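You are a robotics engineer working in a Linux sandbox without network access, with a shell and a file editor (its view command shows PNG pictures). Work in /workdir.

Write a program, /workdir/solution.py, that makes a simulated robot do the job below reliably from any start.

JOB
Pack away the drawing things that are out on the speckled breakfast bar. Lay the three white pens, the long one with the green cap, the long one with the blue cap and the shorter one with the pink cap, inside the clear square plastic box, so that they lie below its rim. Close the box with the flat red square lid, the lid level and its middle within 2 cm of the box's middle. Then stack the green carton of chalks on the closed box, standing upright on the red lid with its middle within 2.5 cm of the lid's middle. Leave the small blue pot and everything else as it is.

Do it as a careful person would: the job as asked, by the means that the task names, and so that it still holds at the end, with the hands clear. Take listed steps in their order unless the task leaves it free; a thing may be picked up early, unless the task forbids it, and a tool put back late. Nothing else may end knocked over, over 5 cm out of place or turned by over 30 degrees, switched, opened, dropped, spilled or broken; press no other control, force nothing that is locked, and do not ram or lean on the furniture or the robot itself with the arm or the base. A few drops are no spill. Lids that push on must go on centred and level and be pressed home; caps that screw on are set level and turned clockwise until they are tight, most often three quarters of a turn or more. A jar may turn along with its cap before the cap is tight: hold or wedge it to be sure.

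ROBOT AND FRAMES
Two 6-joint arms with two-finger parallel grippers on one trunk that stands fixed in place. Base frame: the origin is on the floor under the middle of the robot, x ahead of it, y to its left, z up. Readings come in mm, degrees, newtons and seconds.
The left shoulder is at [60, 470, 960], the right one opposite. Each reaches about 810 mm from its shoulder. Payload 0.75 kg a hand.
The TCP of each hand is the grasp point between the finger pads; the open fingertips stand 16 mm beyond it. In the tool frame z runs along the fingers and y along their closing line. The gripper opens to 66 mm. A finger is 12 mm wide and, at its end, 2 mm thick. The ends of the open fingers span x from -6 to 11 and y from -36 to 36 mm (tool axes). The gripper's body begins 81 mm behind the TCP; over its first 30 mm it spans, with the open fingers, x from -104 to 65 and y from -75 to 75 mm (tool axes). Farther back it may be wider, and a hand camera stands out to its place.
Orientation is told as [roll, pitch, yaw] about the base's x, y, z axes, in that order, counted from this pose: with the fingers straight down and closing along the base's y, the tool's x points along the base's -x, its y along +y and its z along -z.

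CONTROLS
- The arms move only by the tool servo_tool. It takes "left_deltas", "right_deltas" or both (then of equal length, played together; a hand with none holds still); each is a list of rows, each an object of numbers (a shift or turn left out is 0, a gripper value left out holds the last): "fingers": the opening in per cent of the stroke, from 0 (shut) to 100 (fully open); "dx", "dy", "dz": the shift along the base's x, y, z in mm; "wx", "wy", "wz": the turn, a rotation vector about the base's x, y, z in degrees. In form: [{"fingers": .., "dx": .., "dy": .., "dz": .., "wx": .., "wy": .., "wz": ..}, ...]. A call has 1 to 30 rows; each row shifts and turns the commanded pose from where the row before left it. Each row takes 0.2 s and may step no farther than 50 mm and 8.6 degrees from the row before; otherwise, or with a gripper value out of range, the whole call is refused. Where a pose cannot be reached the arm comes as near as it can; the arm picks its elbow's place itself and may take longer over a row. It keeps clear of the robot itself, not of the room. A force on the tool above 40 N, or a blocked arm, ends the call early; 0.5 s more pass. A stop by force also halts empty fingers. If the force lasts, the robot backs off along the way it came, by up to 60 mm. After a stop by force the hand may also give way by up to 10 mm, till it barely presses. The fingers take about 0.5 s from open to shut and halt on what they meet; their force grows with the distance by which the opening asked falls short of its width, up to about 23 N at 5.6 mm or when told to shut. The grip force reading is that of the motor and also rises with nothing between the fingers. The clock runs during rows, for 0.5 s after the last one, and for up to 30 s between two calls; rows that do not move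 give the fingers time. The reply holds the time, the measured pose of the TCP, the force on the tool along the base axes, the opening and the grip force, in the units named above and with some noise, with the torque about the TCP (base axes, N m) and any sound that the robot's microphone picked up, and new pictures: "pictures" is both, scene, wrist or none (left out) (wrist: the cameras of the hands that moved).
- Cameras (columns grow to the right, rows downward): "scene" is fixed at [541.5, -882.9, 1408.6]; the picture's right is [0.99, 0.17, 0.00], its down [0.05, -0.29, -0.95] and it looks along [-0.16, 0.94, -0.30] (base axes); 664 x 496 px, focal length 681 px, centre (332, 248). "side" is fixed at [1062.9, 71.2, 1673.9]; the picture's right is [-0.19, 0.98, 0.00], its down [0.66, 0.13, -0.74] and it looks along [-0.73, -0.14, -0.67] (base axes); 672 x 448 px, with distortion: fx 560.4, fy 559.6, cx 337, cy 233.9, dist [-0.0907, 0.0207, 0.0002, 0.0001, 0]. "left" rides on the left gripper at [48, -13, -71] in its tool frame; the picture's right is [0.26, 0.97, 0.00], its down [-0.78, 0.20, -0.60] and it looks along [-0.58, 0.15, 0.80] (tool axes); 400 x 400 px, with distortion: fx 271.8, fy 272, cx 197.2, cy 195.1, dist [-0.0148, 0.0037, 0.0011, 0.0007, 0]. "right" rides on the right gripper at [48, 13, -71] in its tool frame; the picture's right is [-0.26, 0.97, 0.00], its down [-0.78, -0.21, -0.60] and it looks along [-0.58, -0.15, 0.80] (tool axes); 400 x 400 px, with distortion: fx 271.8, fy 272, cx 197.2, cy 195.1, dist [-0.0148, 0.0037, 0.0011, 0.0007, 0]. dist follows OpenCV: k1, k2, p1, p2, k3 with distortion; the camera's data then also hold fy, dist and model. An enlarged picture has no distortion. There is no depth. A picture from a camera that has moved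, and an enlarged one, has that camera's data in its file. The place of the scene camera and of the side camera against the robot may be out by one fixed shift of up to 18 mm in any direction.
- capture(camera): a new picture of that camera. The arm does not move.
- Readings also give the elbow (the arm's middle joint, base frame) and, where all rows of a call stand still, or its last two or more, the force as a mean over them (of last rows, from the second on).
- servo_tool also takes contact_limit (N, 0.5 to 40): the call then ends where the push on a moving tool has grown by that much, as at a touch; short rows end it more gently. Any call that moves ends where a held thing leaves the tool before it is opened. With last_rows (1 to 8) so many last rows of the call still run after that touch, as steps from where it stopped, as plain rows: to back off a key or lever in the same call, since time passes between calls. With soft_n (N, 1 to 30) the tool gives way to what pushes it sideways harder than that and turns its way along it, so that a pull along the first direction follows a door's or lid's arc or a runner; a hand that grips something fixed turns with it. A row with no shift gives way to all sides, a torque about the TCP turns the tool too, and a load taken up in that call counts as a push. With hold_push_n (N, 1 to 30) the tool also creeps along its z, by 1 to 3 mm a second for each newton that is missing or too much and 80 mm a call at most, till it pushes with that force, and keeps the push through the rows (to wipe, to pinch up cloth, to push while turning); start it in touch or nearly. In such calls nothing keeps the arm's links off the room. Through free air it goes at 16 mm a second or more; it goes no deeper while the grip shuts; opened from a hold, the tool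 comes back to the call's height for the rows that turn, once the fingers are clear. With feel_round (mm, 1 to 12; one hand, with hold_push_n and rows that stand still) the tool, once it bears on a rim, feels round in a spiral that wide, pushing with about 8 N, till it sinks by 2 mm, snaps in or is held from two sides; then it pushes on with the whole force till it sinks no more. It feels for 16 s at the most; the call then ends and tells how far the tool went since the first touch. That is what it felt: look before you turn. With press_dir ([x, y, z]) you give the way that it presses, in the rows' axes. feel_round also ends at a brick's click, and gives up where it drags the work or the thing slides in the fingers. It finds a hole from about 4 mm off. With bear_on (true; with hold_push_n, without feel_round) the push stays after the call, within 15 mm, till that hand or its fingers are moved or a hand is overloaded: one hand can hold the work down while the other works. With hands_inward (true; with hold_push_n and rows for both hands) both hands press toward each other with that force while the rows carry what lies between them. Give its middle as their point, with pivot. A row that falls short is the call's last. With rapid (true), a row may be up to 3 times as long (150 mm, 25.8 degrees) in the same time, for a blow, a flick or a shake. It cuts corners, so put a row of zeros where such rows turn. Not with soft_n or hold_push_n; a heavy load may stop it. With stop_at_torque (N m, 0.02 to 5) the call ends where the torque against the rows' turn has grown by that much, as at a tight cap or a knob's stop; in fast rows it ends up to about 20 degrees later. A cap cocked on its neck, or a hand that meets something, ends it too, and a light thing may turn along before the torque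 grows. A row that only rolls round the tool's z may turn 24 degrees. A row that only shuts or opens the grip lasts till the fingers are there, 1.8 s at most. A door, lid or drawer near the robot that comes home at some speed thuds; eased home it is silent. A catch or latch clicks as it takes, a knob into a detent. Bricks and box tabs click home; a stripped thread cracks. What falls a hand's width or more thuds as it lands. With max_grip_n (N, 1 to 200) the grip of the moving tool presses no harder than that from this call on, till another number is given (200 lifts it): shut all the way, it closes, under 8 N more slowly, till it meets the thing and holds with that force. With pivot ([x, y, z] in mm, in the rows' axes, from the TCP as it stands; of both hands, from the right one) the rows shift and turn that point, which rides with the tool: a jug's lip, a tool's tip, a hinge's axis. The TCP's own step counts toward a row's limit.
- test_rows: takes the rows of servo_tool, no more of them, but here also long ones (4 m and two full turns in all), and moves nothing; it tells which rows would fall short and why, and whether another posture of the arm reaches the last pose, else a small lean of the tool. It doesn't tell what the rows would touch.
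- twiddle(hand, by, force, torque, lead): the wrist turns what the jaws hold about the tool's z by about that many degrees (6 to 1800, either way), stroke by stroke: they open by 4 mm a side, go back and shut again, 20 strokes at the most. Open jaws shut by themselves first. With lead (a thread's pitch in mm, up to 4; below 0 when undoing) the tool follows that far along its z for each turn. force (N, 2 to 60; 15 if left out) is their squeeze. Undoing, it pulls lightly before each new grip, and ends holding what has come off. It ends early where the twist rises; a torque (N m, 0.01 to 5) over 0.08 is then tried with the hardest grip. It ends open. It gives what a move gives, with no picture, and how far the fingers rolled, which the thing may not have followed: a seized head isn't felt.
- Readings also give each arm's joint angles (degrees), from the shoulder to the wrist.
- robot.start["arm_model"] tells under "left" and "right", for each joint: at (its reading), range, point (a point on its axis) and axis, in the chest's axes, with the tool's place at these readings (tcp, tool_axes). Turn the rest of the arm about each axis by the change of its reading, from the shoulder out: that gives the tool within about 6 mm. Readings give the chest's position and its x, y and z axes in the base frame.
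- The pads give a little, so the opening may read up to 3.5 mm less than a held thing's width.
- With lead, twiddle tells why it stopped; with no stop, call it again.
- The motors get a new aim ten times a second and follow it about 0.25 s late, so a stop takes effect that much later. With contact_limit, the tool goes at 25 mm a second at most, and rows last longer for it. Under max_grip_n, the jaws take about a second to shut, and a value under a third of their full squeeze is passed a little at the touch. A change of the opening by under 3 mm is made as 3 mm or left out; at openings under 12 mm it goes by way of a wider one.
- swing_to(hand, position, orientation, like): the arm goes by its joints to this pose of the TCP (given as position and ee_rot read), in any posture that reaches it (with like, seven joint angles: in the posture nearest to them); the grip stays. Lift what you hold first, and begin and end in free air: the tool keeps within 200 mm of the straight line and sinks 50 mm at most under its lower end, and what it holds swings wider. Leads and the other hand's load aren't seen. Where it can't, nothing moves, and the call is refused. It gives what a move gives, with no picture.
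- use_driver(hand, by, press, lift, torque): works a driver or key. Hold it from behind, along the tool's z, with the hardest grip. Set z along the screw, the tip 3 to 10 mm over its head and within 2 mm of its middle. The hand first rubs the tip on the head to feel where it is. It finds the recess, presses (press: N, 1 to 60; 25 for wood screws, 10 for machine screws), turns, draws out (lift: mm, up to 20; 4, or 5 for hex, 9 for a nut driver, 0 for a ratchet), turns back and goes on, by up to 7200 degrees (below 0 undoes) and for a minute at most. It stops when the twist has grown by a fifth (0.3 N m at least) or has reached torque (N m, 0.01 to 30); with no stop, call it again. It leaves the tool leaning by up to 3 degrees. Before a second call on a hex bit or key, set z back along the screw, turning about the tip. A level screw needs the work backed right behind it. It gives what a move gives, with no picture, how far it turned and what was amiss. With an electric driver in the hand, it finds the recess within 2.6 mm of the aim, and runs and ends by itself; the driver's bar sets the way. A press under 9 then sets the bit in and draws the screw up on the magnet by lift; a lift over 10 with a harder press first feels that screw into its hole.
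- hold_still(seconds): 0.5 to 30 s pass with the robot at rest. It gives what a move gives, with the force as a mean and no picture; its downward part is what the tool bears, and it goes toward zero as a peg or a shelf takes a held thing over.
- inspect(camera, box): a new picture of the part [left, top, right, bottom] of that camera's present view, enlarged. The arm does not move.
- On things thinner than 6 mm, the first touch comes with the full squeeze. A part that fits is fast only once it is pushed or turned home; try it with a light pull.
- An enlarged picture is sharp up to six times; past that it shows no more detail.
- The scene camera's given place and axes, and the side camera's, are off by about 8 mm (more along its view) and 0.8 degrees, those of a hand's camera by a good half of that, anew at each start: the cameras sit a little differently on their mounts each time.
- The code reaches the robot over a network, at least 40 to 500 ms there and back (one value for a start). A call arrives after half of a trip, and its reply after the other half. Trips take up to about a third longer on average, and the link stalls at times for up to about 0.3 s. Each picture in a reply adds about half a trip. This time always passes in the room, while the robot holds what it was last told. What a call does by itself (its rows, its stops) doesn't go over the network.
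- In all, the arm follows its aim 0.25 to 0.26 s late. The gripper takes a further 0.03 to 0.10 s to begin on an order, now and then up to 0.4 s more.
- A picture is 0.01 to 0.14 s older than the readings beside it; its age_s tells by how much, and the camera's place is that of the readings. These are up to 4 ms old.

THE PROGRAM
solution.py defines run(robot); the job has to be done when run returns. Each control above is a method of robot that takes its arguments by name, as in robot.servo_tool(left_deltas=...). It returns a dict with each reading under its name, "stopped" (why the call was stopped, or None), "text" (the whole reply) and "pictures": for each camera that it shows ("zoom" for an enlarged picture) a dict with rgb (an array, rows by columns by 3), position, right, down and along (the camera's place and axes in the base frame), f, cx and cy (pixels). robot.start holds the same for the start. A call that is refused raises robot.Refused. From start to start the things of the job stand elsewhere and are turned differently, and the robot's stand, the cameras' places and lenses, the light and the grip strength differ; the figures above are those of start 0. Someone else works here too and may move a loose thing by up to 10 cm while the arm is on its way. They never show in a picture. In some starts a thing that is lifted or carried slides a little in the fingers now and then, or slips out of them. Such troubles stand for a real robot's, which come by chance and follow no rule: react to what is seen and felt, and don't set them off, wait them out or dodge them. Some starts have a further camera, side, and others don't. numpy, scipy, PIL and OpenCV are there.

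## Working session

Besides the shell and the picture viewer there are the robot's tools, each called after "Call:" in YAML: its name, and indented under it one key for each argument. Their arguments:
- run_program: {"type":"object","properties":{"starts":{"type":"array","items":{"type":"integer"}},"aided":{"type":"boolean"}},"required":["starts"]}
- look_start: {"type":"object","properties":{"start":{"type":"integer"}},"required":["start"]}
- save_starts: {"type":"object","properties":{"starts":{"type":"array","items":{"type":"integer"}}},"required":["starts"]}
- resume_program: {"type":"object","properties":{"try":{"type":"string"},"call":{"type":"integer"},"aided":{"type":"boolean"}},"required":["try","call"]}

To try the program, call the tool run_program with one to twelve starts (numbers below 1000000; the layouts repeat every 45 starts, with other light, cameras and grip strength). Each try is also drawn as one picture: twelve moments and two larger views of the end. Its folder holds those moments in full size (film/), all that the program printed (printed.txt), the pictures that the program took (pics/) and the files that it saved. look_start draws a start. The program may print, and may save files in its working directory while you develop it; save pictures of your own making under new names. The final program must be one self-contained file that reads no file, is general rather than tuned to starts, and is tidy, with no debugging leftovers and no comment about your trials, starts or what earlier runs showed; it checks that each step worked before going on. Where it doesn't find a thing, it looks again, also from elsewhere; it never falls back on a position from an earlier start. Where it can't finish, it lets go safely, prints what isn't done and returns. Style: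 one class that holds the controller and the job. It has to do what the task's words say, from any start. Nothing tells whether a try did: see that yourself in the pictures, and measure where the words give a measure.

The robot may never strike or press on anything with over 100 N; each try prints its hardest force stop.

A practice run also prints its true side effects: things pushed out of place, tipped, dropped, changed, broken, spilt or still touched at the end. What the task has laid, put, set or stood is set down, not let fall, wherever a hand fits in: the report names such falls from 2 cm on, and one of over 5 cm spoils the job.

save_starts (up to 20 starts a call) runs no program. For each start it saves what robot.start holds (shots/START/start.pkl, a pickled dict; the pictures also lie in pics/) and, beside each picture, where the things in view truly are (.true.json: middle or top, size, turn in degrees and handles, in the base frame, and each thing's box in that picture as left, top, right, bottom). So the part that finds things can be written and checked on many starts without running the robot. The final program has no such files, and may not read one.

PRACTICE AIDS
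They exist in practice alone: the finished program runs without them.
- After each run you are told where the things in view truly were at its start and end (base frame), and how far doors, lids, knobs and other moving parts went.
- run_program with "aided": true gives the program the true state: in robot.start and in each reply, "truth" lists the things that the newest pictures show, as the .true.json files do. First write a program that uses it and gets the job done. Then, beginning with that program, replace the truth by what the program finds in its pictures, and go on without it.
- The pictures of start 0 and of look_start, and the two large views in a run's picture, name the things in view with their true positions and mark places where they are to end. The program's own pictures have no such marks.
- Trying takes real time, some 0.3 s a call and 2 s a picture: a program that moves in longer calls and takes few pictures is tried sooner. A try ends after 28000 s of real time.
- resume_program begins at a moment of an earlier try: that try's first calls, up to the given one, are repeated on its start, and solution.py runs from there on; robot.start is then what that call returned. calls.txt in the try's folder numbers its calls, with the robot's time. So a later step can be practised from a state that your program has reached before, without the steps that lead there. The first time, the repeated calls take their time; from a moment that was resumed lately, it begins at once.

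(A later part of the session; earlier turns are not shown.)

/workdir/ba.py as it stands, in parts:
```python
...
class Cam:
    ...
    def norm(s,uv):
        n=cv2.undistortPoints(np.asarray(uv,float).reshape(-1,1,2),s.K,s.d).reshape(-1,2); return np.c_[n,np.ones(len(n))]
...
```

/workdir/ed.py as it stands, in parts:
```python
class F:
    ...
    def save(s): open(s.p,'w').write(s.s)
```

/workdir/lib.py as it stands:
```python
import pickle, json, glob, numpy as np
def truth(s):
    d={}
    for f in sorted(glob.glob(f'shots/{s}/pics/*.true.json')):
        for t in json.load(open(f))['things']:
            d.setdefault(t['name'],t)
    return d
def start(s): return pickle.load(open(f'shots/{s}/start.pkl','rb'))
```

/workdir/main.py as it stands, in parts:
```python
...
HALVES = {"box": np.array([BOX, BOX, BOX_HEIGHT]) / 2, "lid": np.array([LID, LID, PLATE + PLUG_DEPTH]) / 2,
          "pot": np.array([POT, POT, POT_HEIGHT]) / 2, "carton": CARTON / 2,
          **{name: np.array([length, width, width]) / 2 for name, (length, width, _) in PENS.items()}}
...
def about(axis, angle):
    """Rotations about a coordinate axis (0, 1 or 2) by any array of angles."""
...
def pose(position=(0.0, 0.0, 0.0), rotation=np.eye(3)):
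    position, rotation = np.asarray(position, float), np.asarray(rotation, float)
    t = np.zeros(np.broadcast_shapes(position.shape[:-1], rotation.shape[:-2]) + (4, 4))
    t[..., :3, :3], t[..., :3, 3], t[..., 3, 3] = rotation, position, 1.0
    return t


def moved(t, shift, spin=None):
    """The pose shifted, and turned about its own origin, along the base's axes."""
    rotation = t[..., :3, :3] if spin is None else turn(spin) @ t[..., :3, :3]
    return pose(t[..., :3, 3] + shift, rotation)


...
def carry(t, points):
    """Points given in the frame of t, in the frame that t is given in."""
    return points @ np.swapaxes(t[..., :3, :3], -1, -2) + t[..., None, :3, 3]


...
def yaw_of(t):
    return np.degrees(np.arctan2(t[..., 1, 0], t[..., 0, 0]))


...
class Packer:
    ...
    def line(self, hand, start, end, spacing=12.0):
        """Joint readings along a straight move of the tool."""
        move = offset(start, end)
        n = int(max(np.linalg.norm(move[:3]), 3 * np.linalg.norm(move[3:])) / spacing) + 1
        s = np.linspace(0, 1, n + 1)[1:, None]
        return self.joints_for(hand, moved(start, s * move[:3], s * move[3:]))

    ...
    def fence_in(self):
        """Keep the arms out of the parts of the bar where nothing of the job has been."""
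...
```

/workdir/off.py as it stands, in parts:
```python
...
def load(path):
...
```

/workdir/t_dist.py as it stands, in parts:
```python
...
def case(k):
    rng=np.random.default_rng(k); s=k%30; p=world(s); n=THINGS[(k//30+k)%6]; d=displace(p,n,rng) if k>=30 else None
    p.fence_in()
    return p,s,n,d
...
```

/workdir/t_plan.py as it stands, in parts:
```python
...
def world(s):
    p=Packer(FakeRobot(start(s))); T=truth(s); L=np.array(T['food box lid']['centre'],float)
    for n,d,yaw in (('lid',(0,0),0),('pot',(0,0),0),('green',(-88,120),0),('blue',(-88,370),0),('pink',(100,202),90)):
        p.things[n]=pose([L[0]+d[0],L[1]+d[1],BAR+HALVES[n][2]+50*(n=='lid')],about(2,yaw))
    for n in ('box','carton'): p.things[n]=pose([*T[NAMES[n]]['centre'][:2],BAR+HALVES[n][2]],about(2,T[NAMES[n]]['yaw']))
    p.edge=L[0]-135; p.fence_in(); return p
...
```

```bash
cd /workdir; cat src/c_map.py
```

```text
    # ------------------------------------------------------------------ pictures and the map

    @staticmethod
    def camera_pose(picture):
        axes = np.array([picture["right"], picture["down"], picture["along"]], float).T
        return pose(picture["position"], Rotation.from_matrix(axes).as_matrix())

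    @staticmethod
    def lens(picture):
        return np.array([[picture["f"], 0, picture["cx"]], [0, picture.get("fy", picture["f"]), picture["cy"]],
                         [0, 0, 1]], float)

    def make_view(self, hand, picture):
        """A hand's picture without distortion, placed by the arm model."""
        lens, rgb = self.lens(picture), np.ascontiguousarray(picture["rgb"], np.uint8)
        if "dist" in picture:
            maps = cv2.initUndistortRectifyMap(lens, np.array(picture["dist"], float), None, lens,
                                               rgb.shape[1::-1], cv2.CV_32FC1)
            rgb = cv2.remap(rgb, *maps, cv2.INTER_CUBIC, borderMode=cv2.BORDER_REPLICATE)
        view = Record(hand=hand, rgb=rgb, lens=lens, q=self.joints(hand), gap=self.gap(hand), placed=False)
        view.pose = self.tool_at(hand, view.q) @ self.mount(hand)
        view.open, view.blocks = self.open_part(view), self.arm_blocks(OTHER[hand])
        return view

    def open_part(self, view):
        """Where the picture is not covered by its own fingers."""
        covered = np.zeros(view.rgb.shape[:2], np.uint8)
        eye = Record(pose=self.mount(view.hand), lens=view.lens)
        for side in (-1, 1):
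            base = [[-27, side * (view.gap / 2 + 6), -75], [25, side * (view.gap / 2 + 28), -42]]
            pixels = self.project(eye, np.vstack([self.finger_points(view.gap, side, [0, 0.5, 0.9]), base]))
            pixels = np.vstack([pixels, np.array(covered.shape[::-1]) * [0.5 + side, 1]])
            cv2.fillConvexPoly(covered, cv2.convexHull(np.int32(np.clip(pixels, -3000, 3000))), 1)
        return shrink(covered == 0, 7)

    @staticmethod
    def project(view, points):
        c = carry(np.linalg.inv(view.pose), np.atleast_2d(points))
        return (c @ view.lens.T)[..., :2] / np.maximum(c[..., 2:], 1.0)

    @staticmethod
    def sample(image, pixels):
        """The image's values at these pixels; 0 outside it."""
        columns, rows = np.moveaxis(np.int32(np.clip(np.round(pixels), -1, image.shape[1::-1])), -1, 0)
        return np.pad(image, [(0, 1), (0, 1)] + [(0, 0)] * (image.ndim - 2))[rows, columns]

    @staticmethod
    def pixel_rates(view, points):
        """How the points' pixels change with a shift of the points (n x 2 x 3)."""
        c = (points - view.pose[:3, 3]) @ view.pose[:3, :3]
        rates = view.lens[:2, :2] @ (np.eye(2, 3) - c[:, :2, None] / c[:, 2:, None] * UP) / c[:, 2:, None]
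        return rates @ view.pose[:3, :3].T

    @staticmethod
    def pose_rates(rates, points, origin):
        """Rates against a shift of points, widened by those against a turn about an origin."""
        return np.concatenate([rates, np.radians(np.cross((points - origin)[:, None], rates))], -1)

    @staticmethod
    def cast(view, pixels, height=BAR):
        """Where the rays through these pixels meet a level plane."""
        rays = np.c_[pixels, np.ones(len(pixels))] @ np.linalg.inv(view.lens).T @ view.pose[:3, :3].T
        return view.pose[:3, 3] + rays * (height - view.pose[2, 3]) / np.minimum(rays[:, 2:], -1e-3)

    @staticmethod
    def map_points(cells, height=BAR):
        return np.c_[cells + MAP_ORIGIN, np.full(len(cells), height)]

    def from_above(self, view, image, height=BAR):
        """An image of the view's size, laid onto the map's grid at this height."""
        plane = np.c_[[0, 1, 0], [1, 0, 0], np.r_[MAP_ORIGIN, height] - view.pose[:3, 3]]
        return cv2.warpPerspective(image, view.lens @ view.pose[:3, :3].T @ plane, MAP_SHAPE[::-1],
                                   flags=cv2.INTER_LINEAR | cv2.WARP_INVERSE_MAP)

    def sharpness(self, view, height=BAR):
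        """Per pixel, how many pixels cover a mm of a level plane there; 0 where it isn't seen."""
        rows, columns = np.indices(view.rgb.shape[:2], np.float32)
        down = -view.pose[2, :3] @ np.linalg.inv(view.lens)
        dip = np.maximum(down[0] * columns + down[1] * rows + down[2], 0)
        return (view.lens[0, 0] * dip ** 1.5 / max(view.pose[2, 3] - height, 1.0)).astype(np.float32)

    def speckles(self, view):
        """The view's fine pattern on the map's grid, and how far to trust it in each cell."""
        grey = view.rgb.astype(np.float32).mean(-1)
        spots = self.cast(view, grid(*(np.arange(2, n, 4) for n in grey.shape))[:, ::-1])
        covered = self.hidden(view.pose[:3, 3], spots, {**self.thing_blocks(), **view.blocks})
        covered = np.kron(covered.reshape(len(grey) // 4, -1), np.ones((4, 4), bool))
        usable = shrink(view.open & ~covered & (blur(grey, 2.5) > 45), 5)
        usable[:2], usable[-2:], usable[:, :2], usable[:, -2:] = False, False, False, False
        trust = self.from_above(view, self.sharpness(view) * usable)
        seen = shrink(trust > 0.36, 5).astype(np.float32)
        grey = blur(self.from_above(view, grey), 0.9)
        mean = blur(grey * seen, 4) / (blur(seen, 4) + 1e-3)
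        pattern = np.clip((grey - mean) / (mean + 10), -0.3, 0.3) * seen
        lively = shrink(cv2.blur(np.abs(pattern), (11, 11)) > 0.018, 7)
        return Record(pattern=pattern, trust=np.minimum(trust, 1.3) * seen * lively)

    def match(self, a, b, radius, most=70):
        """Cells of pattern a and the cells of pattern b that show the same speckles."""
        both = shrink((a.trust > 0) & (b.trust > 0), 2 * PATCH - 7)
        rim = PATCH + radius + 1
        cells = rim + np.argwhere(both[rim:-rim:5, rim:-rim:5]) * 5
        if len(cells) < 30:
            return np.zeros((0, 2)), np.zeros((0, 2))
        spacing = max(10.0, np.sqrt(25 * len(cells) / most) * 1.15)
        cells = self.random.permutation(cells)
        cells = cells[np.unique(cells // spacing, axis=0, return_index=True)[1]]
        pairs = []
        for r, c in cells:
            patch = a.pattern[r - PATCH:r + PATCH + 1, c - PATCH:c + PATCH + 1]
            score = cv2.matchTemplate(b.pattern[r - rim:r + rim + 1, c - rim:c + rim + 1] + self.grain(rim),
                                      patch, cv2.TM_CCOEFF_NORMED)
            _, best, _, (j, i) = cv2.minMaxLoc(score)
            if best > 0.5 and 0 < min(i, j) and max(i, j) < len(score) - 1:
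                sides = score[[i - 1, i + 1], j], score[i, [j - 1, j + 1]]
                part = [(high - low) / (4 * best - 2 * low - 2 * high + 1e-9) for low, high in sides]
                pairs.append([r, c, r + i - radius - 1 + part[0], c + j - radius - 1 + part[1]])
        pairs = np.array(pairs, float).reshape(-1, 4)
        if len(pairs) >= 10:
            good = cv2.findHomography(pairs[:, :2], pairs[:, 2:], cv2.RANSAC, 1.2 + radius / 40)[1]
            if good is not None and good.sum() >= 10:
                pairs = pairs[good[:, 0] > 0]
                return pairs[:, :2], pairs[:, 2:]
        return np.zeros((0, 2)), np.zeros((0, 2))

    @staticmethod
    def grain(rim):
        """A faint checkerboard, which keeps blank stretches from matching everything."""
        return (np.indices((2 * rim + 1,) * 2).sum(0) % 2 * 0.004).astype(np.float32)

    def tie_views(self, views, radius, same_hand=False):
        """Pixels of pairs of views that show the same spots of the bar."""
        patterns = [self.speckles(view) for view in views]
        coarse = np.array([p.trust[::10, ::10].ravel() > 0 for p in patterns], float)
        shared, pairs = coarse @ coarse.T, set()
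        for i, view in enumerate(views):
            for hand in [view.hand] if same_hand else HANDS:
                near = [j for j in np.argsort(-shared[i]) if j != i and views[j].hand == hand]
                pairs |= {(min(i, j), max(i, j)) for j in near[:3]}
        ties = []
        for i, j in sorted(pairs):
            a, b = self.match(patterns[i], patterns[j], radius, 50)
            if len(a):
                ties.append((i, j, self.project(views[i], self.map_points(a)),
                             self.project(views[j], self.map_points(b))))
        return ties

    @staticmethod
    def find_steps(image, pixels, normals, reach):
        """How far along each normal the image falls most steeply, and by how much."""
        along = np.arange(-reach - 1.5, reach + 1.6, 0.5)[:, None, None]
        aside = np.array([-1.5, -0.5, 0.5, 1.5])[:, None] * (normals[:, None, None, ::-1] * [1, -1])
        spots = np.float32(pixels[:, None, None] + along * normals[:, None, None] + aside)
        profile = cv2.remap(image, spots.reshape(len(pixels), -1, 2), None, cv2.INTER_LINEAR,
                            borderMode=cv2.BORDER_REPLICATE).reshape(spots.shape[:3]).mean(-1)
        fall = profile[:, :-4] - profile[:, 4:]
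        best = 1 + (fall[:, 1:-1] * (1 - 0.3 * np.abs(along[3:-3, 0, 0]) / reach)).argmax(1)
        low, top, high = (fall[np.arange(len(fall)), best + k] for k in (-1, 0, 1))
        part = np.clip((high - low) / np.maximum(4 * top - 2 * low - 2 * high, 1e-6), -1, 1)
        return (best - 1 + part) / 2 - reach, top

    def finger_edges(self, hand, views):
        """Points on the open fingers' outline, and where the hand's pictures show that outline."""
        own = [view for view in views if view.hand == hand]
        light = np.sort([view.rgb.max(-1) for view in own], 0)[-3:].mean(0).astype(np.float32)
        eye, found = Record(pose=self.mount(hand), lens=own[0].lens), []
        edges = ([-1.9, 0, 0], [9.9, 0, 0]), ([-1.9, 0, 0], [-14.5, 4, -40]), ([8, 2, 0], [3.3, 6.6, -16])
        for side in (-1, 1):
            body = self.project(eye, [FINGER_MIDDLE, side * (STROKE / 2 + 3), 4])[0]
            for start, run in edges:
                points = (start + np.linspace(0.2, 0.85, 8)[:, None] * run + [0, STROKE / 2, TIP]) * [1, side, 1]
                pixels = self.project(eye, points)
                normal = unit(pixels[-1] - pixels[0])[::-1] * [1, -1]
                normals = np.tile(normal * np.sign(normal @ (pixels[0] - body)), (len(points), 1))
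                shift, fall = self.find_steps(-light, pixels, normals, 9)
                good = (fall > 15) & (np.abs(pixels - 200).max(1) < 188)
                found.append(np.c_[points, pixels + shift[:, None] * normals, normals][good])
        return eye, np.vstack(found)

    def adjust(self, views, ties, fingers):
        """Fit the views' poses and the arms' errors together to the tied pixels and the fingers' edges."""
        n = 6 * len(views)
        spread = np.r_[[2.5] * 6, 0.01, 0.12, 0.15, 0.8, 0.8, 0.3, [2.0] * 3, [6.0] * 3, [1.0] * 3]
        spread = np.r_[spread, spread, 15.0]
        for _ in range(8):
            normal, pull = np.zeros((n + 43, n + 43)), np.zeros(n + 43)

            def add(columns, rates, miss):
                normal[np.ix_(columns, columns)] += rates.T @ rates
                pull[columns] -= rates.T @ miss

            add(n + np.arange(43), np.diag(1 / spread),
                np.r_[self.arm_error["left"], self.arm_error["right"], self.bar_shift] / spread)
            for i, j, here, there in ties:
                a, b = views[i], views[j]
                spots = self.cast(a, here)
                rays, rates = spots - a.pose[:3, 3], self.pixel_rates(b, spots)
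                sliding = rates @ (np.eye(3) - rays[:, :, None] / rays[:, 2:, None] * UP)
                rates = np.concatenate([self.pose_rates(sliding, spots, a.pose[:3, 3]),
                                        -self.pose_rates(rates, spots, b.pose[:3, 3])], -1)
                miss = self.project(b, spots) - there
                size = np.linalg.norm(miss, axis=1, keepdims=True)
                weight = 1 / np.sqrt(0.3 + 0.6 * size * np.minimum(1, size / (np.median(size) + 0.1)) ** 2)
                add(np.r_[6 * i:6 * i + 6, 6 * j:6 * j + 6], (rates * weight[..., None]).reshape(-1, 12),
                    (miss * weight).ravel())
            for k, hand in enumerate(HANDS):
                own = [i for i, view in enumerate(views) if view.hand == hand]
                q, error = np.array([views[i].q for i in own]), self.arm_error[hand]
                model, *others = (self.model_tool(hand, q, e) @ self.mount(hand, e)
                                  for e in error + 0.01 * np.eye(22, 21, -1))
                rates = np.stack([offset(model, other) / 0.01 for other in others], -1)
                for i, t, rate in zip(own, model, rates):
                    miss = offset(t, views[i].pose)
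                    weight = 1 / np.array([0.7] * 3 + [0.14] * 3)
                    weight /= np.sqrt(max(1.0, np.linalg.norm(miss * weight) / 6))
                    add(np.r_[6 * i:6 * i + 6, n + 21 * k:n + 21 * k + 21, n + 42],
                        np.c_[np.eye(6), -rate, -rate[:, 14]] * weight[:, None], miss * weight)
                if fingers:
                    eye, edges = fingers[hand]
                    eye.pose, (points, pixels, normals) = self.mount(hand), np.split(edges, [3, 5], 1)
                    rates = -self.pose_rates(self.pixel_rates(eye, points), points, eye.pose[:3, 3])
                    miss = np.sum((self.project(eye, points) - pixels) * normals, 1)
                    weight = 1 / np.sqrt(2 + miss ** 2)
                    add(n + 21 * k + np.arange(15, 21), np.sum(rates * (normals * weight[:, None])[..., None], 1),
                        miss * weight)
            step = np.linalg.solve(normal, pull)
            for view, change in zip(views, step[:n].reshape(-1, 6)):
                view.pose = moved(view.pose, change[:3], change[3:])
            self.arm_error["left"] += step[n:n + 21]
            self.arm_error["right"] += step[n + 21:n + 42]
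            self.bar_shift += step[-1]

    def build_map(self, views):
        """Calibrate both arms on these views and merge them into the map of the bar."""
        for radius, same_hand in ((45, True), (45, False), (5, False)):
            ties = self.tie_views(views, radius, same_hand)
            self.adjust(views, ties, {hand: self.finger_edges(hand, views) for hand in HANDS if radius < 10})
        tints = {hand: [] for hand in HANDS}
        for i, view in enumerate(views):
            pixels = [tie[2 + tie[:2].index(i)] for tie in ties if i in tie[:2]]
            view.placed, view.open = sum(map(len, pixels)) >= 30, self.open_part(view)
            if view.placed:
                tints[view.hand].append(self.sample(self.chroma(view, 3.0), np.vstack(pixels)))
        if min(map(len, tints.values())) < 3:
            raise Trouble("the hands' pictures do not show enough of the bar")
        self.tint = {hand: np.median(np.vstack(tints[hand]), 0) for hand in HANDS}
        self.merge_views(views)

    def merge_views(self, views):
        """Lay the views over each other; the bar's front edge is where they stop agreeing."""
        total, weight, power, alone = np.zeros((4, *MAP_SHAPE), np.float32)
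        for seen in (self.speckles(view) for view in views if view.placed):
            share = seen.trust ** 3
            total, weight = total + share * seen.pattern, weight + share
            power, alone = power + share * seen.pattern ** 2, alone + (share * seen.pattern) ** 2
        self.map = Record(pattern=total / (weight + 1e-4), trust=weight)
        agreement = blur(total ** 2 - alone, 2) / (blur(weight * power - alone, 2) + 1e-5)
        bar = cv2.morphologyEx(np.uint8(agreement > 0.6), cv2.MORPH_OPEN, np.ones((25, 25), np.uint8))
        self.edge = MAP_ORIGIN[0] + np.argmax(bar.sum(1) > 70) + 2

    def place_view(self, view):
        """Correct a view's pose against the map; returns on how many spots, 0 if it failed."""
        expected, prior = view.pose, np.diag(1 / np.array([3.0] * 3 + [0.6] * 3) ** 2)
        for radius in (24, 4):
            here, there = self.match(self.speckles(view), self.map, radius)
            if len(here) == 0:
                view.pose = expected
                return 0
            pixels, spots = self.project(view, self.map_points(here)), self.map_points(there)
            for _ in range(5):
                rates = -self.pose_rates(self.pixel_rates(view, spots), spots, view.pose[:3, 3])
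                miss = self.project(view, spots) - pixels
                scale = np.linalg.norm(rates[:, :, :3], axis=(1, 2))[:, None]
                weight = 1 / np.sqrt(0.3 + (0.3 * scale) ** 2 + 0.3 * np.linalg.norm(miss, axis=1, keepdims=True))
                rates, miss = (rates * weight[..., None]).reshape(-1, 6), (miss * weight).ravel()
                step = np.linalg.solve(rates.T @ rates + prior,
                                       -rates.T @ miss - prior @ offset(expected, view.pose))
                view.pose = moved(view.pose, step[:3], step[3:])
        return len(here)

    def snap(self, hand):
        """Take a hand's picture and, with the map, learn from it where the hand truly is."""
        view = self.make_view(hand, self.call("capture", camera=hand)["pictures"][hand])
        matches = 0 if self.map is None else self.place_view(view)
        if matches:
            view.placed = True
            model = self.model_tool(hand, view.q, self.arm_error[hand])
            self.drift[hand] = (view.q, offset(model, view.pose @ np.linalg.inv(self.mount(hand))))
            seen = self.speckles(view)
            new = (self.map.trust < 0.1) & (seen.trust > 0.5) & (matches >= 25)
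            self.map.pattern[new], self.map.trust[new] = seen.pattern[new], seen.trust[new]
        return view
```

```bash
cd /workdir; export OMP_NUM_THREADS=1 OPENBLAS_NUM_THREADS=1; (timeout 560 python3 t_dist.py 30 150 > v/dist_a.txt 2>&1 &) ; timeout 560 python3 t_dist.py 150 270 > v/dist_b.txt 2>&1; sleep 2; wc -l v/dist_?.txt; grep -h NONE v/dist_?.txt
```

```text
   93 v/dist_a.txt
   95 v/dist_b.txt
  188 total
42 12 carton [-33.  11.] green 13, blue 13, pink NONE, lid 13, seat 16, carton 16
118 28 carton [ 88. -36.] green 13, blue 11, pink 12, lid 14, seat 16, carton NONE
170 20 carton [ 81. -22.] green 12, blue 14, pink 10, lid 14, seat 16, carton NONE
201 21 green [ 88. -24.] green NONE, blue 12, pink 12, lid 14, seat 16, carton 12
220 10 pink [ 80. -46.] green 13, blue 12, pink NONE, lid 14, seat 16, carton 15
```

```bash
cd /workdir; cat > t_case.py <<'E'
from t_dist import *
from PIL import Image, ImageDraw
def draw(p,label):
    im=Image.new('RGB',(500,420),'white'); d=ImageDraw.Draw(im)
    f=lambda P:[(250-y*0.5,420-(x-0)*0.5) for x,y in P]
    d.line(f([(p.edge,-500),(p.edge,500)]),fill='grey')
    for n,t in p.things.items():
        h=HALVES[n]; P=carry(t,np.array([[-1,-1,0],[1,-1,0],[1,1,0],[-1,1,0],[-1,-1,0]])*h)[:,:2]
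        d.line(f(P),fill={'lid':'red','pot':'navy','box':'black','carton':'darkgreen','pink':'magenta'}.get(n,n),width=2)
    for n,(t,h) in p.fences.items():
        P=carry(t,np.array([[-1,-1,0],[1,-1,0],[1,1,0],[-1,1,0],[-1,-1,0]])*h)[:,:2]; d.line(f(P),fill='orange')
    for s in p.shoulder.values(): x,y=f([s[:2]])[0]; d.ellipse([x-4,y-4,x+4,y+4],fill='black')
    d.text((5,5),label,fill='black'); return im
def real12():
    p=world(12); p.things['box']=moved(p.things['box'],[-41,-2,0]); p.box_pushed=np.array([-40.,0,0]); p.things['pink']=pose([627,-141,917],about(2,84)); p.fence_in(); return p
if __name__=='__main__':
    ims=[draw(real12(),'real 12')]
    for k in map(int,sys.argv[1:]):
        p,s,n,d=case(k); ims.append(draw(p,f'{k} {s} {n}'))
        print(k,{m:np.round(t[:2,3]).tolist()+[round(float(yaw_of(t)))] for m,t in p.things.items()})
    W=Image.new('RGB',(1500,420*((len(ims)+2)//3)),'white')
    for i,im in enumerate(ims): W.paste(im,(500*(i%3),420*(i//3)))
    W.save('v/cases.png')
E
python3 t_case.py 42 118 170 201 220; python3 - <<'E'
import sys; sys.argv=['x']
from lib import truth
for s in range(30):
    T=truth(s); print(s, T['food box lid']['centre'][:2], 'box',T['food box']['centre'][:2], 'carton',T['chalks box']['centre'][:2], T['chalks box']['yaw'])
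E
```

```text
42 {'lid': [450.0, -350.0, 0], 'pot': [450.0, -350.0, 0], 'green': [362.0, -230.0, 0], 'blue': [362.0, 20.0, 0], 'pink': [550.0, -148.0, 90], 'box': [451.0, -113.0, -90], 'carton': [488.0, -228.0, 0]}
118 {'lid': [400.0, -100.0, 0], 'pot': [400.0, -100.0, 0], 'green': [312.0, 20.0, 0], 'blue': [312.0, 270.0, 0], 'pink': [500.0, 102.0, 90], 'box': [358.0, 163.0, 83], 'carton': [709.0, 1.0, 0]}
170 {'lid': [450.0, -50.0, 0], 'pot': [450.0, -50.0, 0], 'green': [362.0, 70.0, 0], 'blue': [362.0, 320.0, 0], 'pink': [550.0, 152.0, 90], 'box': [426.0, 172.0, 90], 'carton': [767.0, 47.0, 0]}
201 {'lid': [400.0, -300.0, 0], 'pot': [400.0, -300.0, 0], 'green': [400.0, -204.0, 0], 'blue': [312.0, 70.0, 0], 'pink': [500.0, -98.0, 90], 'box': [373.0, -53.0, 24], 'carton': [692.0, -111.0, 0]}
220 {'lid': [400.0, -300.0, 0], 'pot': [400.0, -300.0, 0], 'green': [312.0, -180.0, 0], 'blue': [312.0, 70.0, 0], 'pink': [580.0, -144.0, 90], 'box': [343.0, -53.0, 122], 'carton': [583.0, -58.0, 0]}
0 [450.0, -50.0] box [398.0, 181.0] carton [655.0, 96.0] 0.0
1 [400.0, -100.0] box [386.0, 158.0] carton [582.0, 112.0] 0.0
2 [400.0, -300.0] box [333.0, -30.0] carton [690.0, -179.0] 0.0
3 [400.0, -350.0] box [336.0, -118.0] carton [570.0, -238.0] 0.0
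4 [400.0, -250.0] box [389.0, 11.0] carton [592.0, -93.0] 0.0
5 [450.0, -300.0] box [417.0, -40.0] carton [674.0, -122.0] 0.0
6 [400.0, -300.0] box [361.0, -37.0] carton [667.0, -99.0] 0.0
7 [450.0, -50.0] box [431.0, 180.0] carton [643.0, 191.0] 0.0
8 [450.0, -350.0] box [428.0, -110.0] carton [709.0, -223.0] 0.0
9 [400.0, -300.0] box [356.0, -54.0] carton [679.0, -126.0] 0.0
10 [400.0, -300.0] box [343.0, -53.0] carton [583.0, -58.0] 0.0
11 [450.0, -50.0] box [436.0, 178.0] carton [726.0, 160.0] 0.0
12 [450.0, -350.0] box [451.0, -113.0] carton [521.0, -239.0] 0.0
13 [400.0, -350.0] box [390.0, -106.0] carton [592.0, -201.0] 0.0
14 [400.0, -300.0] box [384.0, -63.0] carton [570.0, -33.0] 0.0
15 [400.0, -300.0] box [366.0, -52.0] carton [677.0, -102.0] 0.0
16 [400.0, 0.0] box [394.0, 257.0] carton [667.0, 242.0] 0.0
17 [450.0, -50.0] box [400.0, 184.0] carton [676.0, 137.0] 0.0
18 [400.0, -300.0] box [357.0, -71.0] carton [570.0, -21.0] 0.0
19 [450.0, -50.0] box [434.0, 197.0] carton [678.0, 93.0] 0.0
20 [450.0, -50.0] box [426.0, 172.0] carton [686.0, 69.0] 0.0
21 [400.0, -300.0] box [373.0, -53.0] carton [692.0, -111.0] 0.0
22 [450.0, -150.0] box [399.0, 85.0] carton [694.0, 100.0] 0.0
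23 [400.0, -100.0] box [332.0, 150.0] carton [584.0, 136.0] 0.0
24 [400.0, -100.0] box [399.0, 169.0] carton [565.0, 80.0] 0.0
25 [400.0, -200.0] box [363.0, 28.0] carton [650.0, 33.0] 0.0
26 [400.0, -300.0] box [388.0, -37.0] carton [641.0, -193.0] 0.0
27 [400.0, -350.0] box [335.0, -96.0] carton [559.0, -248.0] 0.0
28 [400.0, -100.0] box [358.0, 163.0] carton [621.0, 37.0] 0.0
29 [400.0, -300.0] box [350.0, -62.0] carton [639.0, -77.0] 0.0
```

View /workdir/v/cases.png

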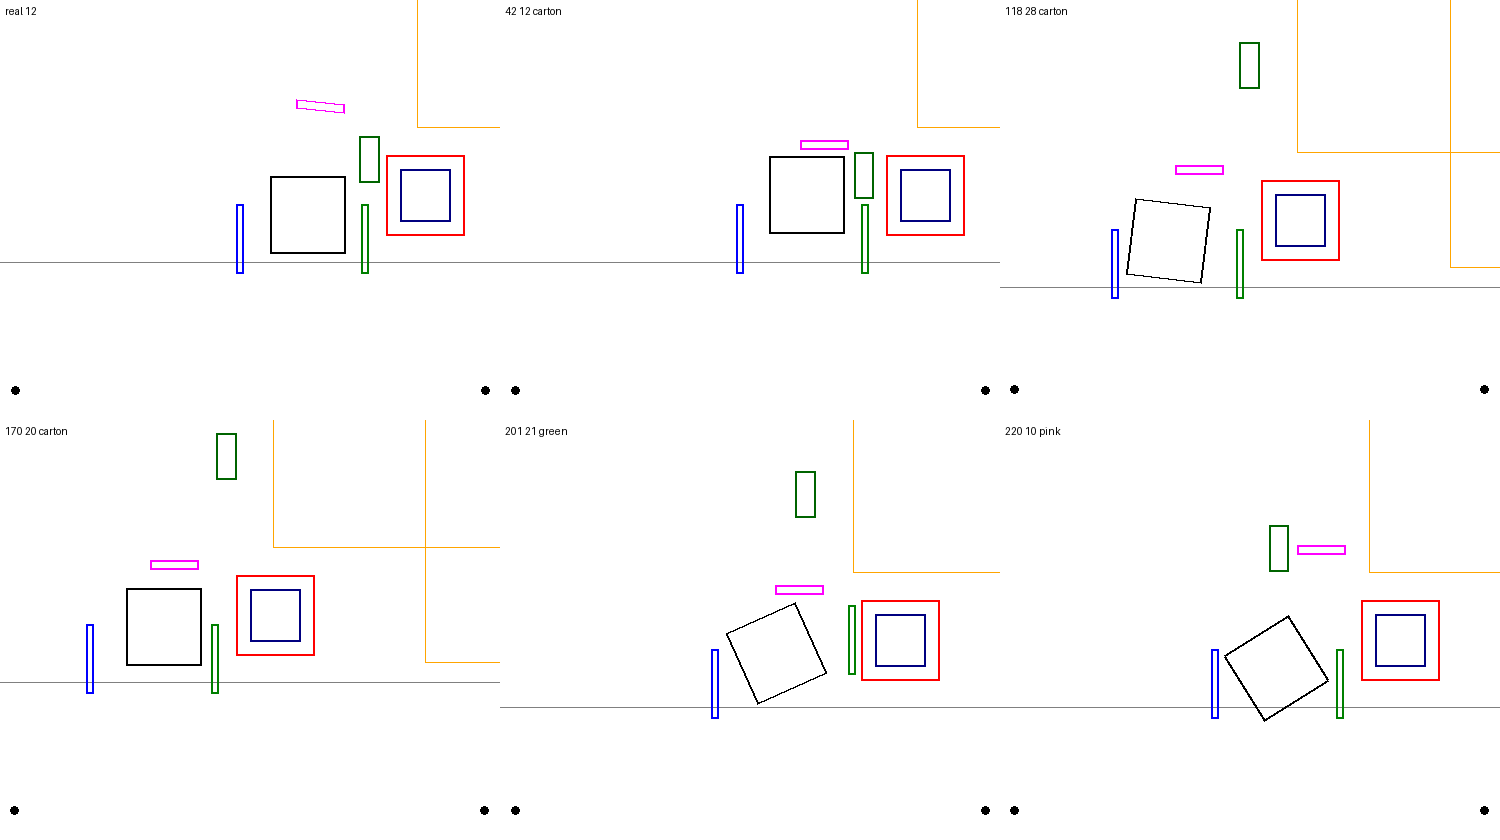

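```bash
cd /workdir; cat > t_jump.py <<'E'
import pickle,sys,glob,numpy as np
N=['food box lid','chalks box','food box','green felt pen','blue felt pen','pink marker pen','snack pot']
tot=0
for r in sorted(glob.glob('runs/01*_start*')):
    try: log=pickle.load(open(r+'/log.pkl','rb'))
    except Exception: continue
    if not log[0][2].get('truth'): continue
    tot+=1; cur={}; J=[]
    for i,(c,a,rep) in enumerate(log):
        for t in rep.get('truth') or []:
            o=cur.get(t['name'])
            if o and t['name'] in N and abs(o['centre'][2]-t['centre'][2])<2 and o['centre'][2] in (916,917,945,966,1000,935) and np.linalg.norm(np.subtract(o['centre'],t['centre']))>14:
                d=min(np.linalg.norm(np.subtract(rep[h+'_position'],o['centre'])) for h in ('left','right'))
                if t['name']=='food box' and d<130: continue
                J.append((i,t['name'],np.subtract(t['centre'],o['centre'])[:2].tolist(),round(t['yaw']-o['yaw']),'hand %d'%d))
            cur[t['name']]=t
    if J: print(r,J,flush=True)
print(tot)
E
timeout 570 python3 t_jump.py
```

```text
runs/010_start0 [(40, 'food box', [30.0, 7.0], 1, 'hand 154')]
runs/010_start12 [(91, 'food box', [-25.0, -1.0], 1, 'hand 315')]
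runs/010_start23 [(59, 'blue felt pen', [51.0, 17.0], 0, 'hand 26')]
runs/011_start1 [(123, 'food box', [-41.0, 7.0], 0, 'hand 316')]
runs/011_start12 [(94, 'food box', [-27.0, -2.0], 0, 'hand 307')]
runs/011_start20 [(59, 'blue felt pen', [39.0, 47.0], 0, 'hand 70')]
runs/012_start13 [(97, 'food box', [-39.0, -8.0], 0, 'hand 197')]
runs/012_start7 [(93, 'food box', [-39.0, -9.0], 0, 'hand 244')]
runs/013_start1 [(106, 'food box', [-26.0, 5.0], -1, 'hand 300')]
runs/013_start4 [(120, 'food box', [-27.0, 3.0], 0, 'hand 205')]
runs/013_start5 [(116, 'food box', [-4.0, 41.0], 0, 'hand 269')]
runs/014_start16 [(38, 'food box', [-22.0, 21.0], 0, 'hand 177')]
runs/015_start24 [(103, 'pink marker pen', [-20.0, 46.0], 0, 'hand 77')]
runs/015_start49 [(95, 'food box', [-27.0, 4.0], 0, 'hand 472')]
runs/017_start91 [(98, 'food box', [-26.0, 4.0], -1, 'hand 200')]
runs/017_start97 [(94, 'food box', [-9.0, 39.0], 0, 'hand 237')]Traceback (most recent call last):
  File "/workdir/t_jump.py", line 13, in <module>
    d=min(np.linalg.norm(np.subtract(rep[h+'_position'],o['centre'])) for h in ('left','right'))
  File "/workdir/t_jump.py", line 13, in <genexpr>
    d=min(np.linalg.norm(np.subtract(rep[h+'_position'],o['centre'])) for h in ('left','right'))
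                                     ~~~^^^^^^^^^^^^^^^
KeyError: 'left_position'
```

```bash
cd /workdir; python3 - <<'E'
import pickle,numpy as np
log=pickle.load(open('runs/019_start9/log.pkl','rb'))
for i in range(130,142):
    c,a,r=log[i]
    t=[t for t in r.get('truth') or [] if t['name']=='food box lid']
    print(i,c,{k:(len(v) if isinstance(v,list) else v) for k,v in a.items()},r.get('right_position'),r.get('right_ee_rot'),r.get('right_finger_gap'),r.get('left_position'),[(x['centre'],x['tilt']) for x in t])
E
grep -n "" runs/019_start9/dev.txt | sed -n '/plan_lid/,$p' | head -40 | cut -c1-200
```

```text
130 servo_tool {'right_deltas': 4} [318.3, -264.1, 968.9] [-82.7, 2.8, 84.6] 32.0 [408.7, -160.7, 1091.0] [([400.0, -300.0, 966.0], 0)]
131 capture {'camera': 'left'} None None None None [([400.0, -300.0, 966.0], 0)]
132 servo_tool {'right_deltas': 2, 'max_grip_n': 200.0} [319.2, -262.3, 969.7] [-82.8, 2.5, 85.0] 12.6 [408.7, -160.9, 1090.7] [([401.0, -300.0, 968.0], 1)]
133 servo_tool {'right_deltas': 8} [317.6, -261.7, 998.9] [-88.5, 2.9, 84.5] 11.9 [408.8, -161.0, 1090.7] [([399.0, -300.0, 999.0], 0)]
134 capture {'camera': 'left'} None None None None [([399.0, -300.0, 999.0], 0)]
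135 servo_tool {'left_deltas': 30} [318.0, -260.7, 1000.7] [-88.7, 2.5, 84.5] 11.9 [215.0, 398.4, 1165.1] [([400.0, -299.0, 1000.0], 0)]
136 servo_tool {'right_deltas': 10} [273.6, -135.1, 1010.8] [-87.0, 4.0, 129.2] 11.9 [214.7, 398.7, 1164.7] [([357.0, -113.0, 1011.0], 1)]
137 servo_tool {'right_deltas': 3} [273.6, -133.5, 1011.8] [-87.1, 4.1, 129.5] 66.0 [214.9, 398.7, 1164.5] [([356.0, -112.0, 987.0], 1)]
138 servo_tool {'right_deltas': 1} [273.7, -133.3, 1012.2] [-87.1, 4.0, 129.5] 66.0 [214.8, 398.8, 1164.4] [([356.0, -112.0, 987.0], 1)]
139 servo_tool {'right_deltas': 8} [236.8, -159.5, 1022.7] [-88.2, 3.2, 129.5] 66.0 [214.6, 398.9, 1164.3] [([317.0, -132.0, 991.0], 7)]
140 servo_tool {'right_deltas': 18} [227.5, -169.9, 1138.0] [-54.3, 36.3, 113.2] 66.0 [214.2, 399.4, 1164.1] [([215.0, -173.0, 879.0], 35)]
141 capture {'camera': 'right'} None None None None [([215.0, -173.0, 879.0], 35)]
159:[116 t290 w616]    > plan_lid
160:[116 t290 w616]    < plan_lid merit 13.3 right
161:[116 t290 w616]    > take
162:[118 t297 w630]     snap right #38 False  q [ 89 -11 140 -82  90  36]
163:[118 t297 w630]     > review
164:[118 t297 w630]     < review False
165:[119 t300 w634]     > verify lid right
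166:[120 t300 w636]      snap right #39 False  q [ 88   5 145 -83  86  58]
167:[120 t300 w636]      > review lid
168:[120 t300 w636]      < review False
169:[122 t307 w650]      snap left #40 True [ 0.2  0.   0.7 -0.1  0.  -0.2] q [  61   44   34   -2   41 -130]
170:[122 t307 w650]      > review lid
171:[122 t307 w650]       know lid [ 391.6 -300.4  966.6] yaw 89.6 tilt 0.5 [-0.1  0.2 -0.   0.   0.   0.1]
172:[122 t307 w650]      < review True
173:[123 t309 w653]     gap right 32.0 -> 32.0 0.0
174:[124 t311 w658]     settle right [ 1.7  0.1  1.2  0.4 -0.2  0. ] -> [ 1.7  0.1  1.2  0.4 -0.2  0. ] 0
175:[125 t311 w659]     snap left #41 True [ 0.3  0.3  0.3  0.   0.  -0.1] q [  61   44   34   -2   41 -130]
176:[125 t311 w659]     > review lid
177:[125 t311 w659]      know lid [ 391.6 -300.4  966.6] yaw 89.6 tilt 0.5 [ 0. -0. -0.  0.  0. -0.]
178:[125 t311 w659]     < review True
179:[128 t315 w670]     settle right [-1.3  1.  -2.  -0.2  0.2 -0.1] -> [ 0.6 -0.1  0.2 -0.   0.2 -0. ] 2
180:[129 t315 w671]     snap left #42 True [ 0.4  0.4  0.4  0.   0.  -0.1] q [  61   45   34   -2   41 -130]
181:[129 t315 w671]     > review lid
182:[129 t315 w672]      know lid [ 391.6 -300.4  966.6] yaw 89.6 tilt 0.5 [ 0.  0. -0.  0.  0.  0.]
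183:[129 t315 w672]     < review True
184:[130 t318 w675]     settle right [-0.2  1.4 -0.5  0.1  0.   0.3] -> [-0.2  1.4 -0.5  0.1  0.   0.3] 0
185:[131 t318 w677]     snap left #43 True [ 0.6  0.3  0.3 -0.   0.  -0.1] q [  61   45   34   -2   41 -130]
186:[131 t318 w677]     > review lid
187:[131 t318 w677]      know lid [ 391.6 -300.4  966.6] yaw 89.6 tilt 0.5 [-0.  0. -0.  0.  0. -0.]
188:[131 t318 w677]     < review True
189:[132 t320 w682]     gap right 0 -> 12.6 32.5
190:[134 t322 w690]    snap left #44 True [ 0.6  0.4 -0.  -0.   0.1 -0.1] q [  61   45   34   -2   41 -130]
191:[134 t322 w690]    > watch right
192:[134 t322 w690]     in hand lid [ 0.  -3.1 -0.3  2.4 -0.  -0.1]
193:[134 t322 w690]    < watch True
194:[134 t322 w690]    > lower right box
195:[136 t333 w718]     FAULT drop lid
196:[138 t335 w727]    < lower TROUBLE the lid has left the fingers
197:[138 t335 w727]   < lay_lid TROUBLE the lid has left the fingers
198:[138 t335 w727]  < close_box TROUBLE the lid has left the fingers
```

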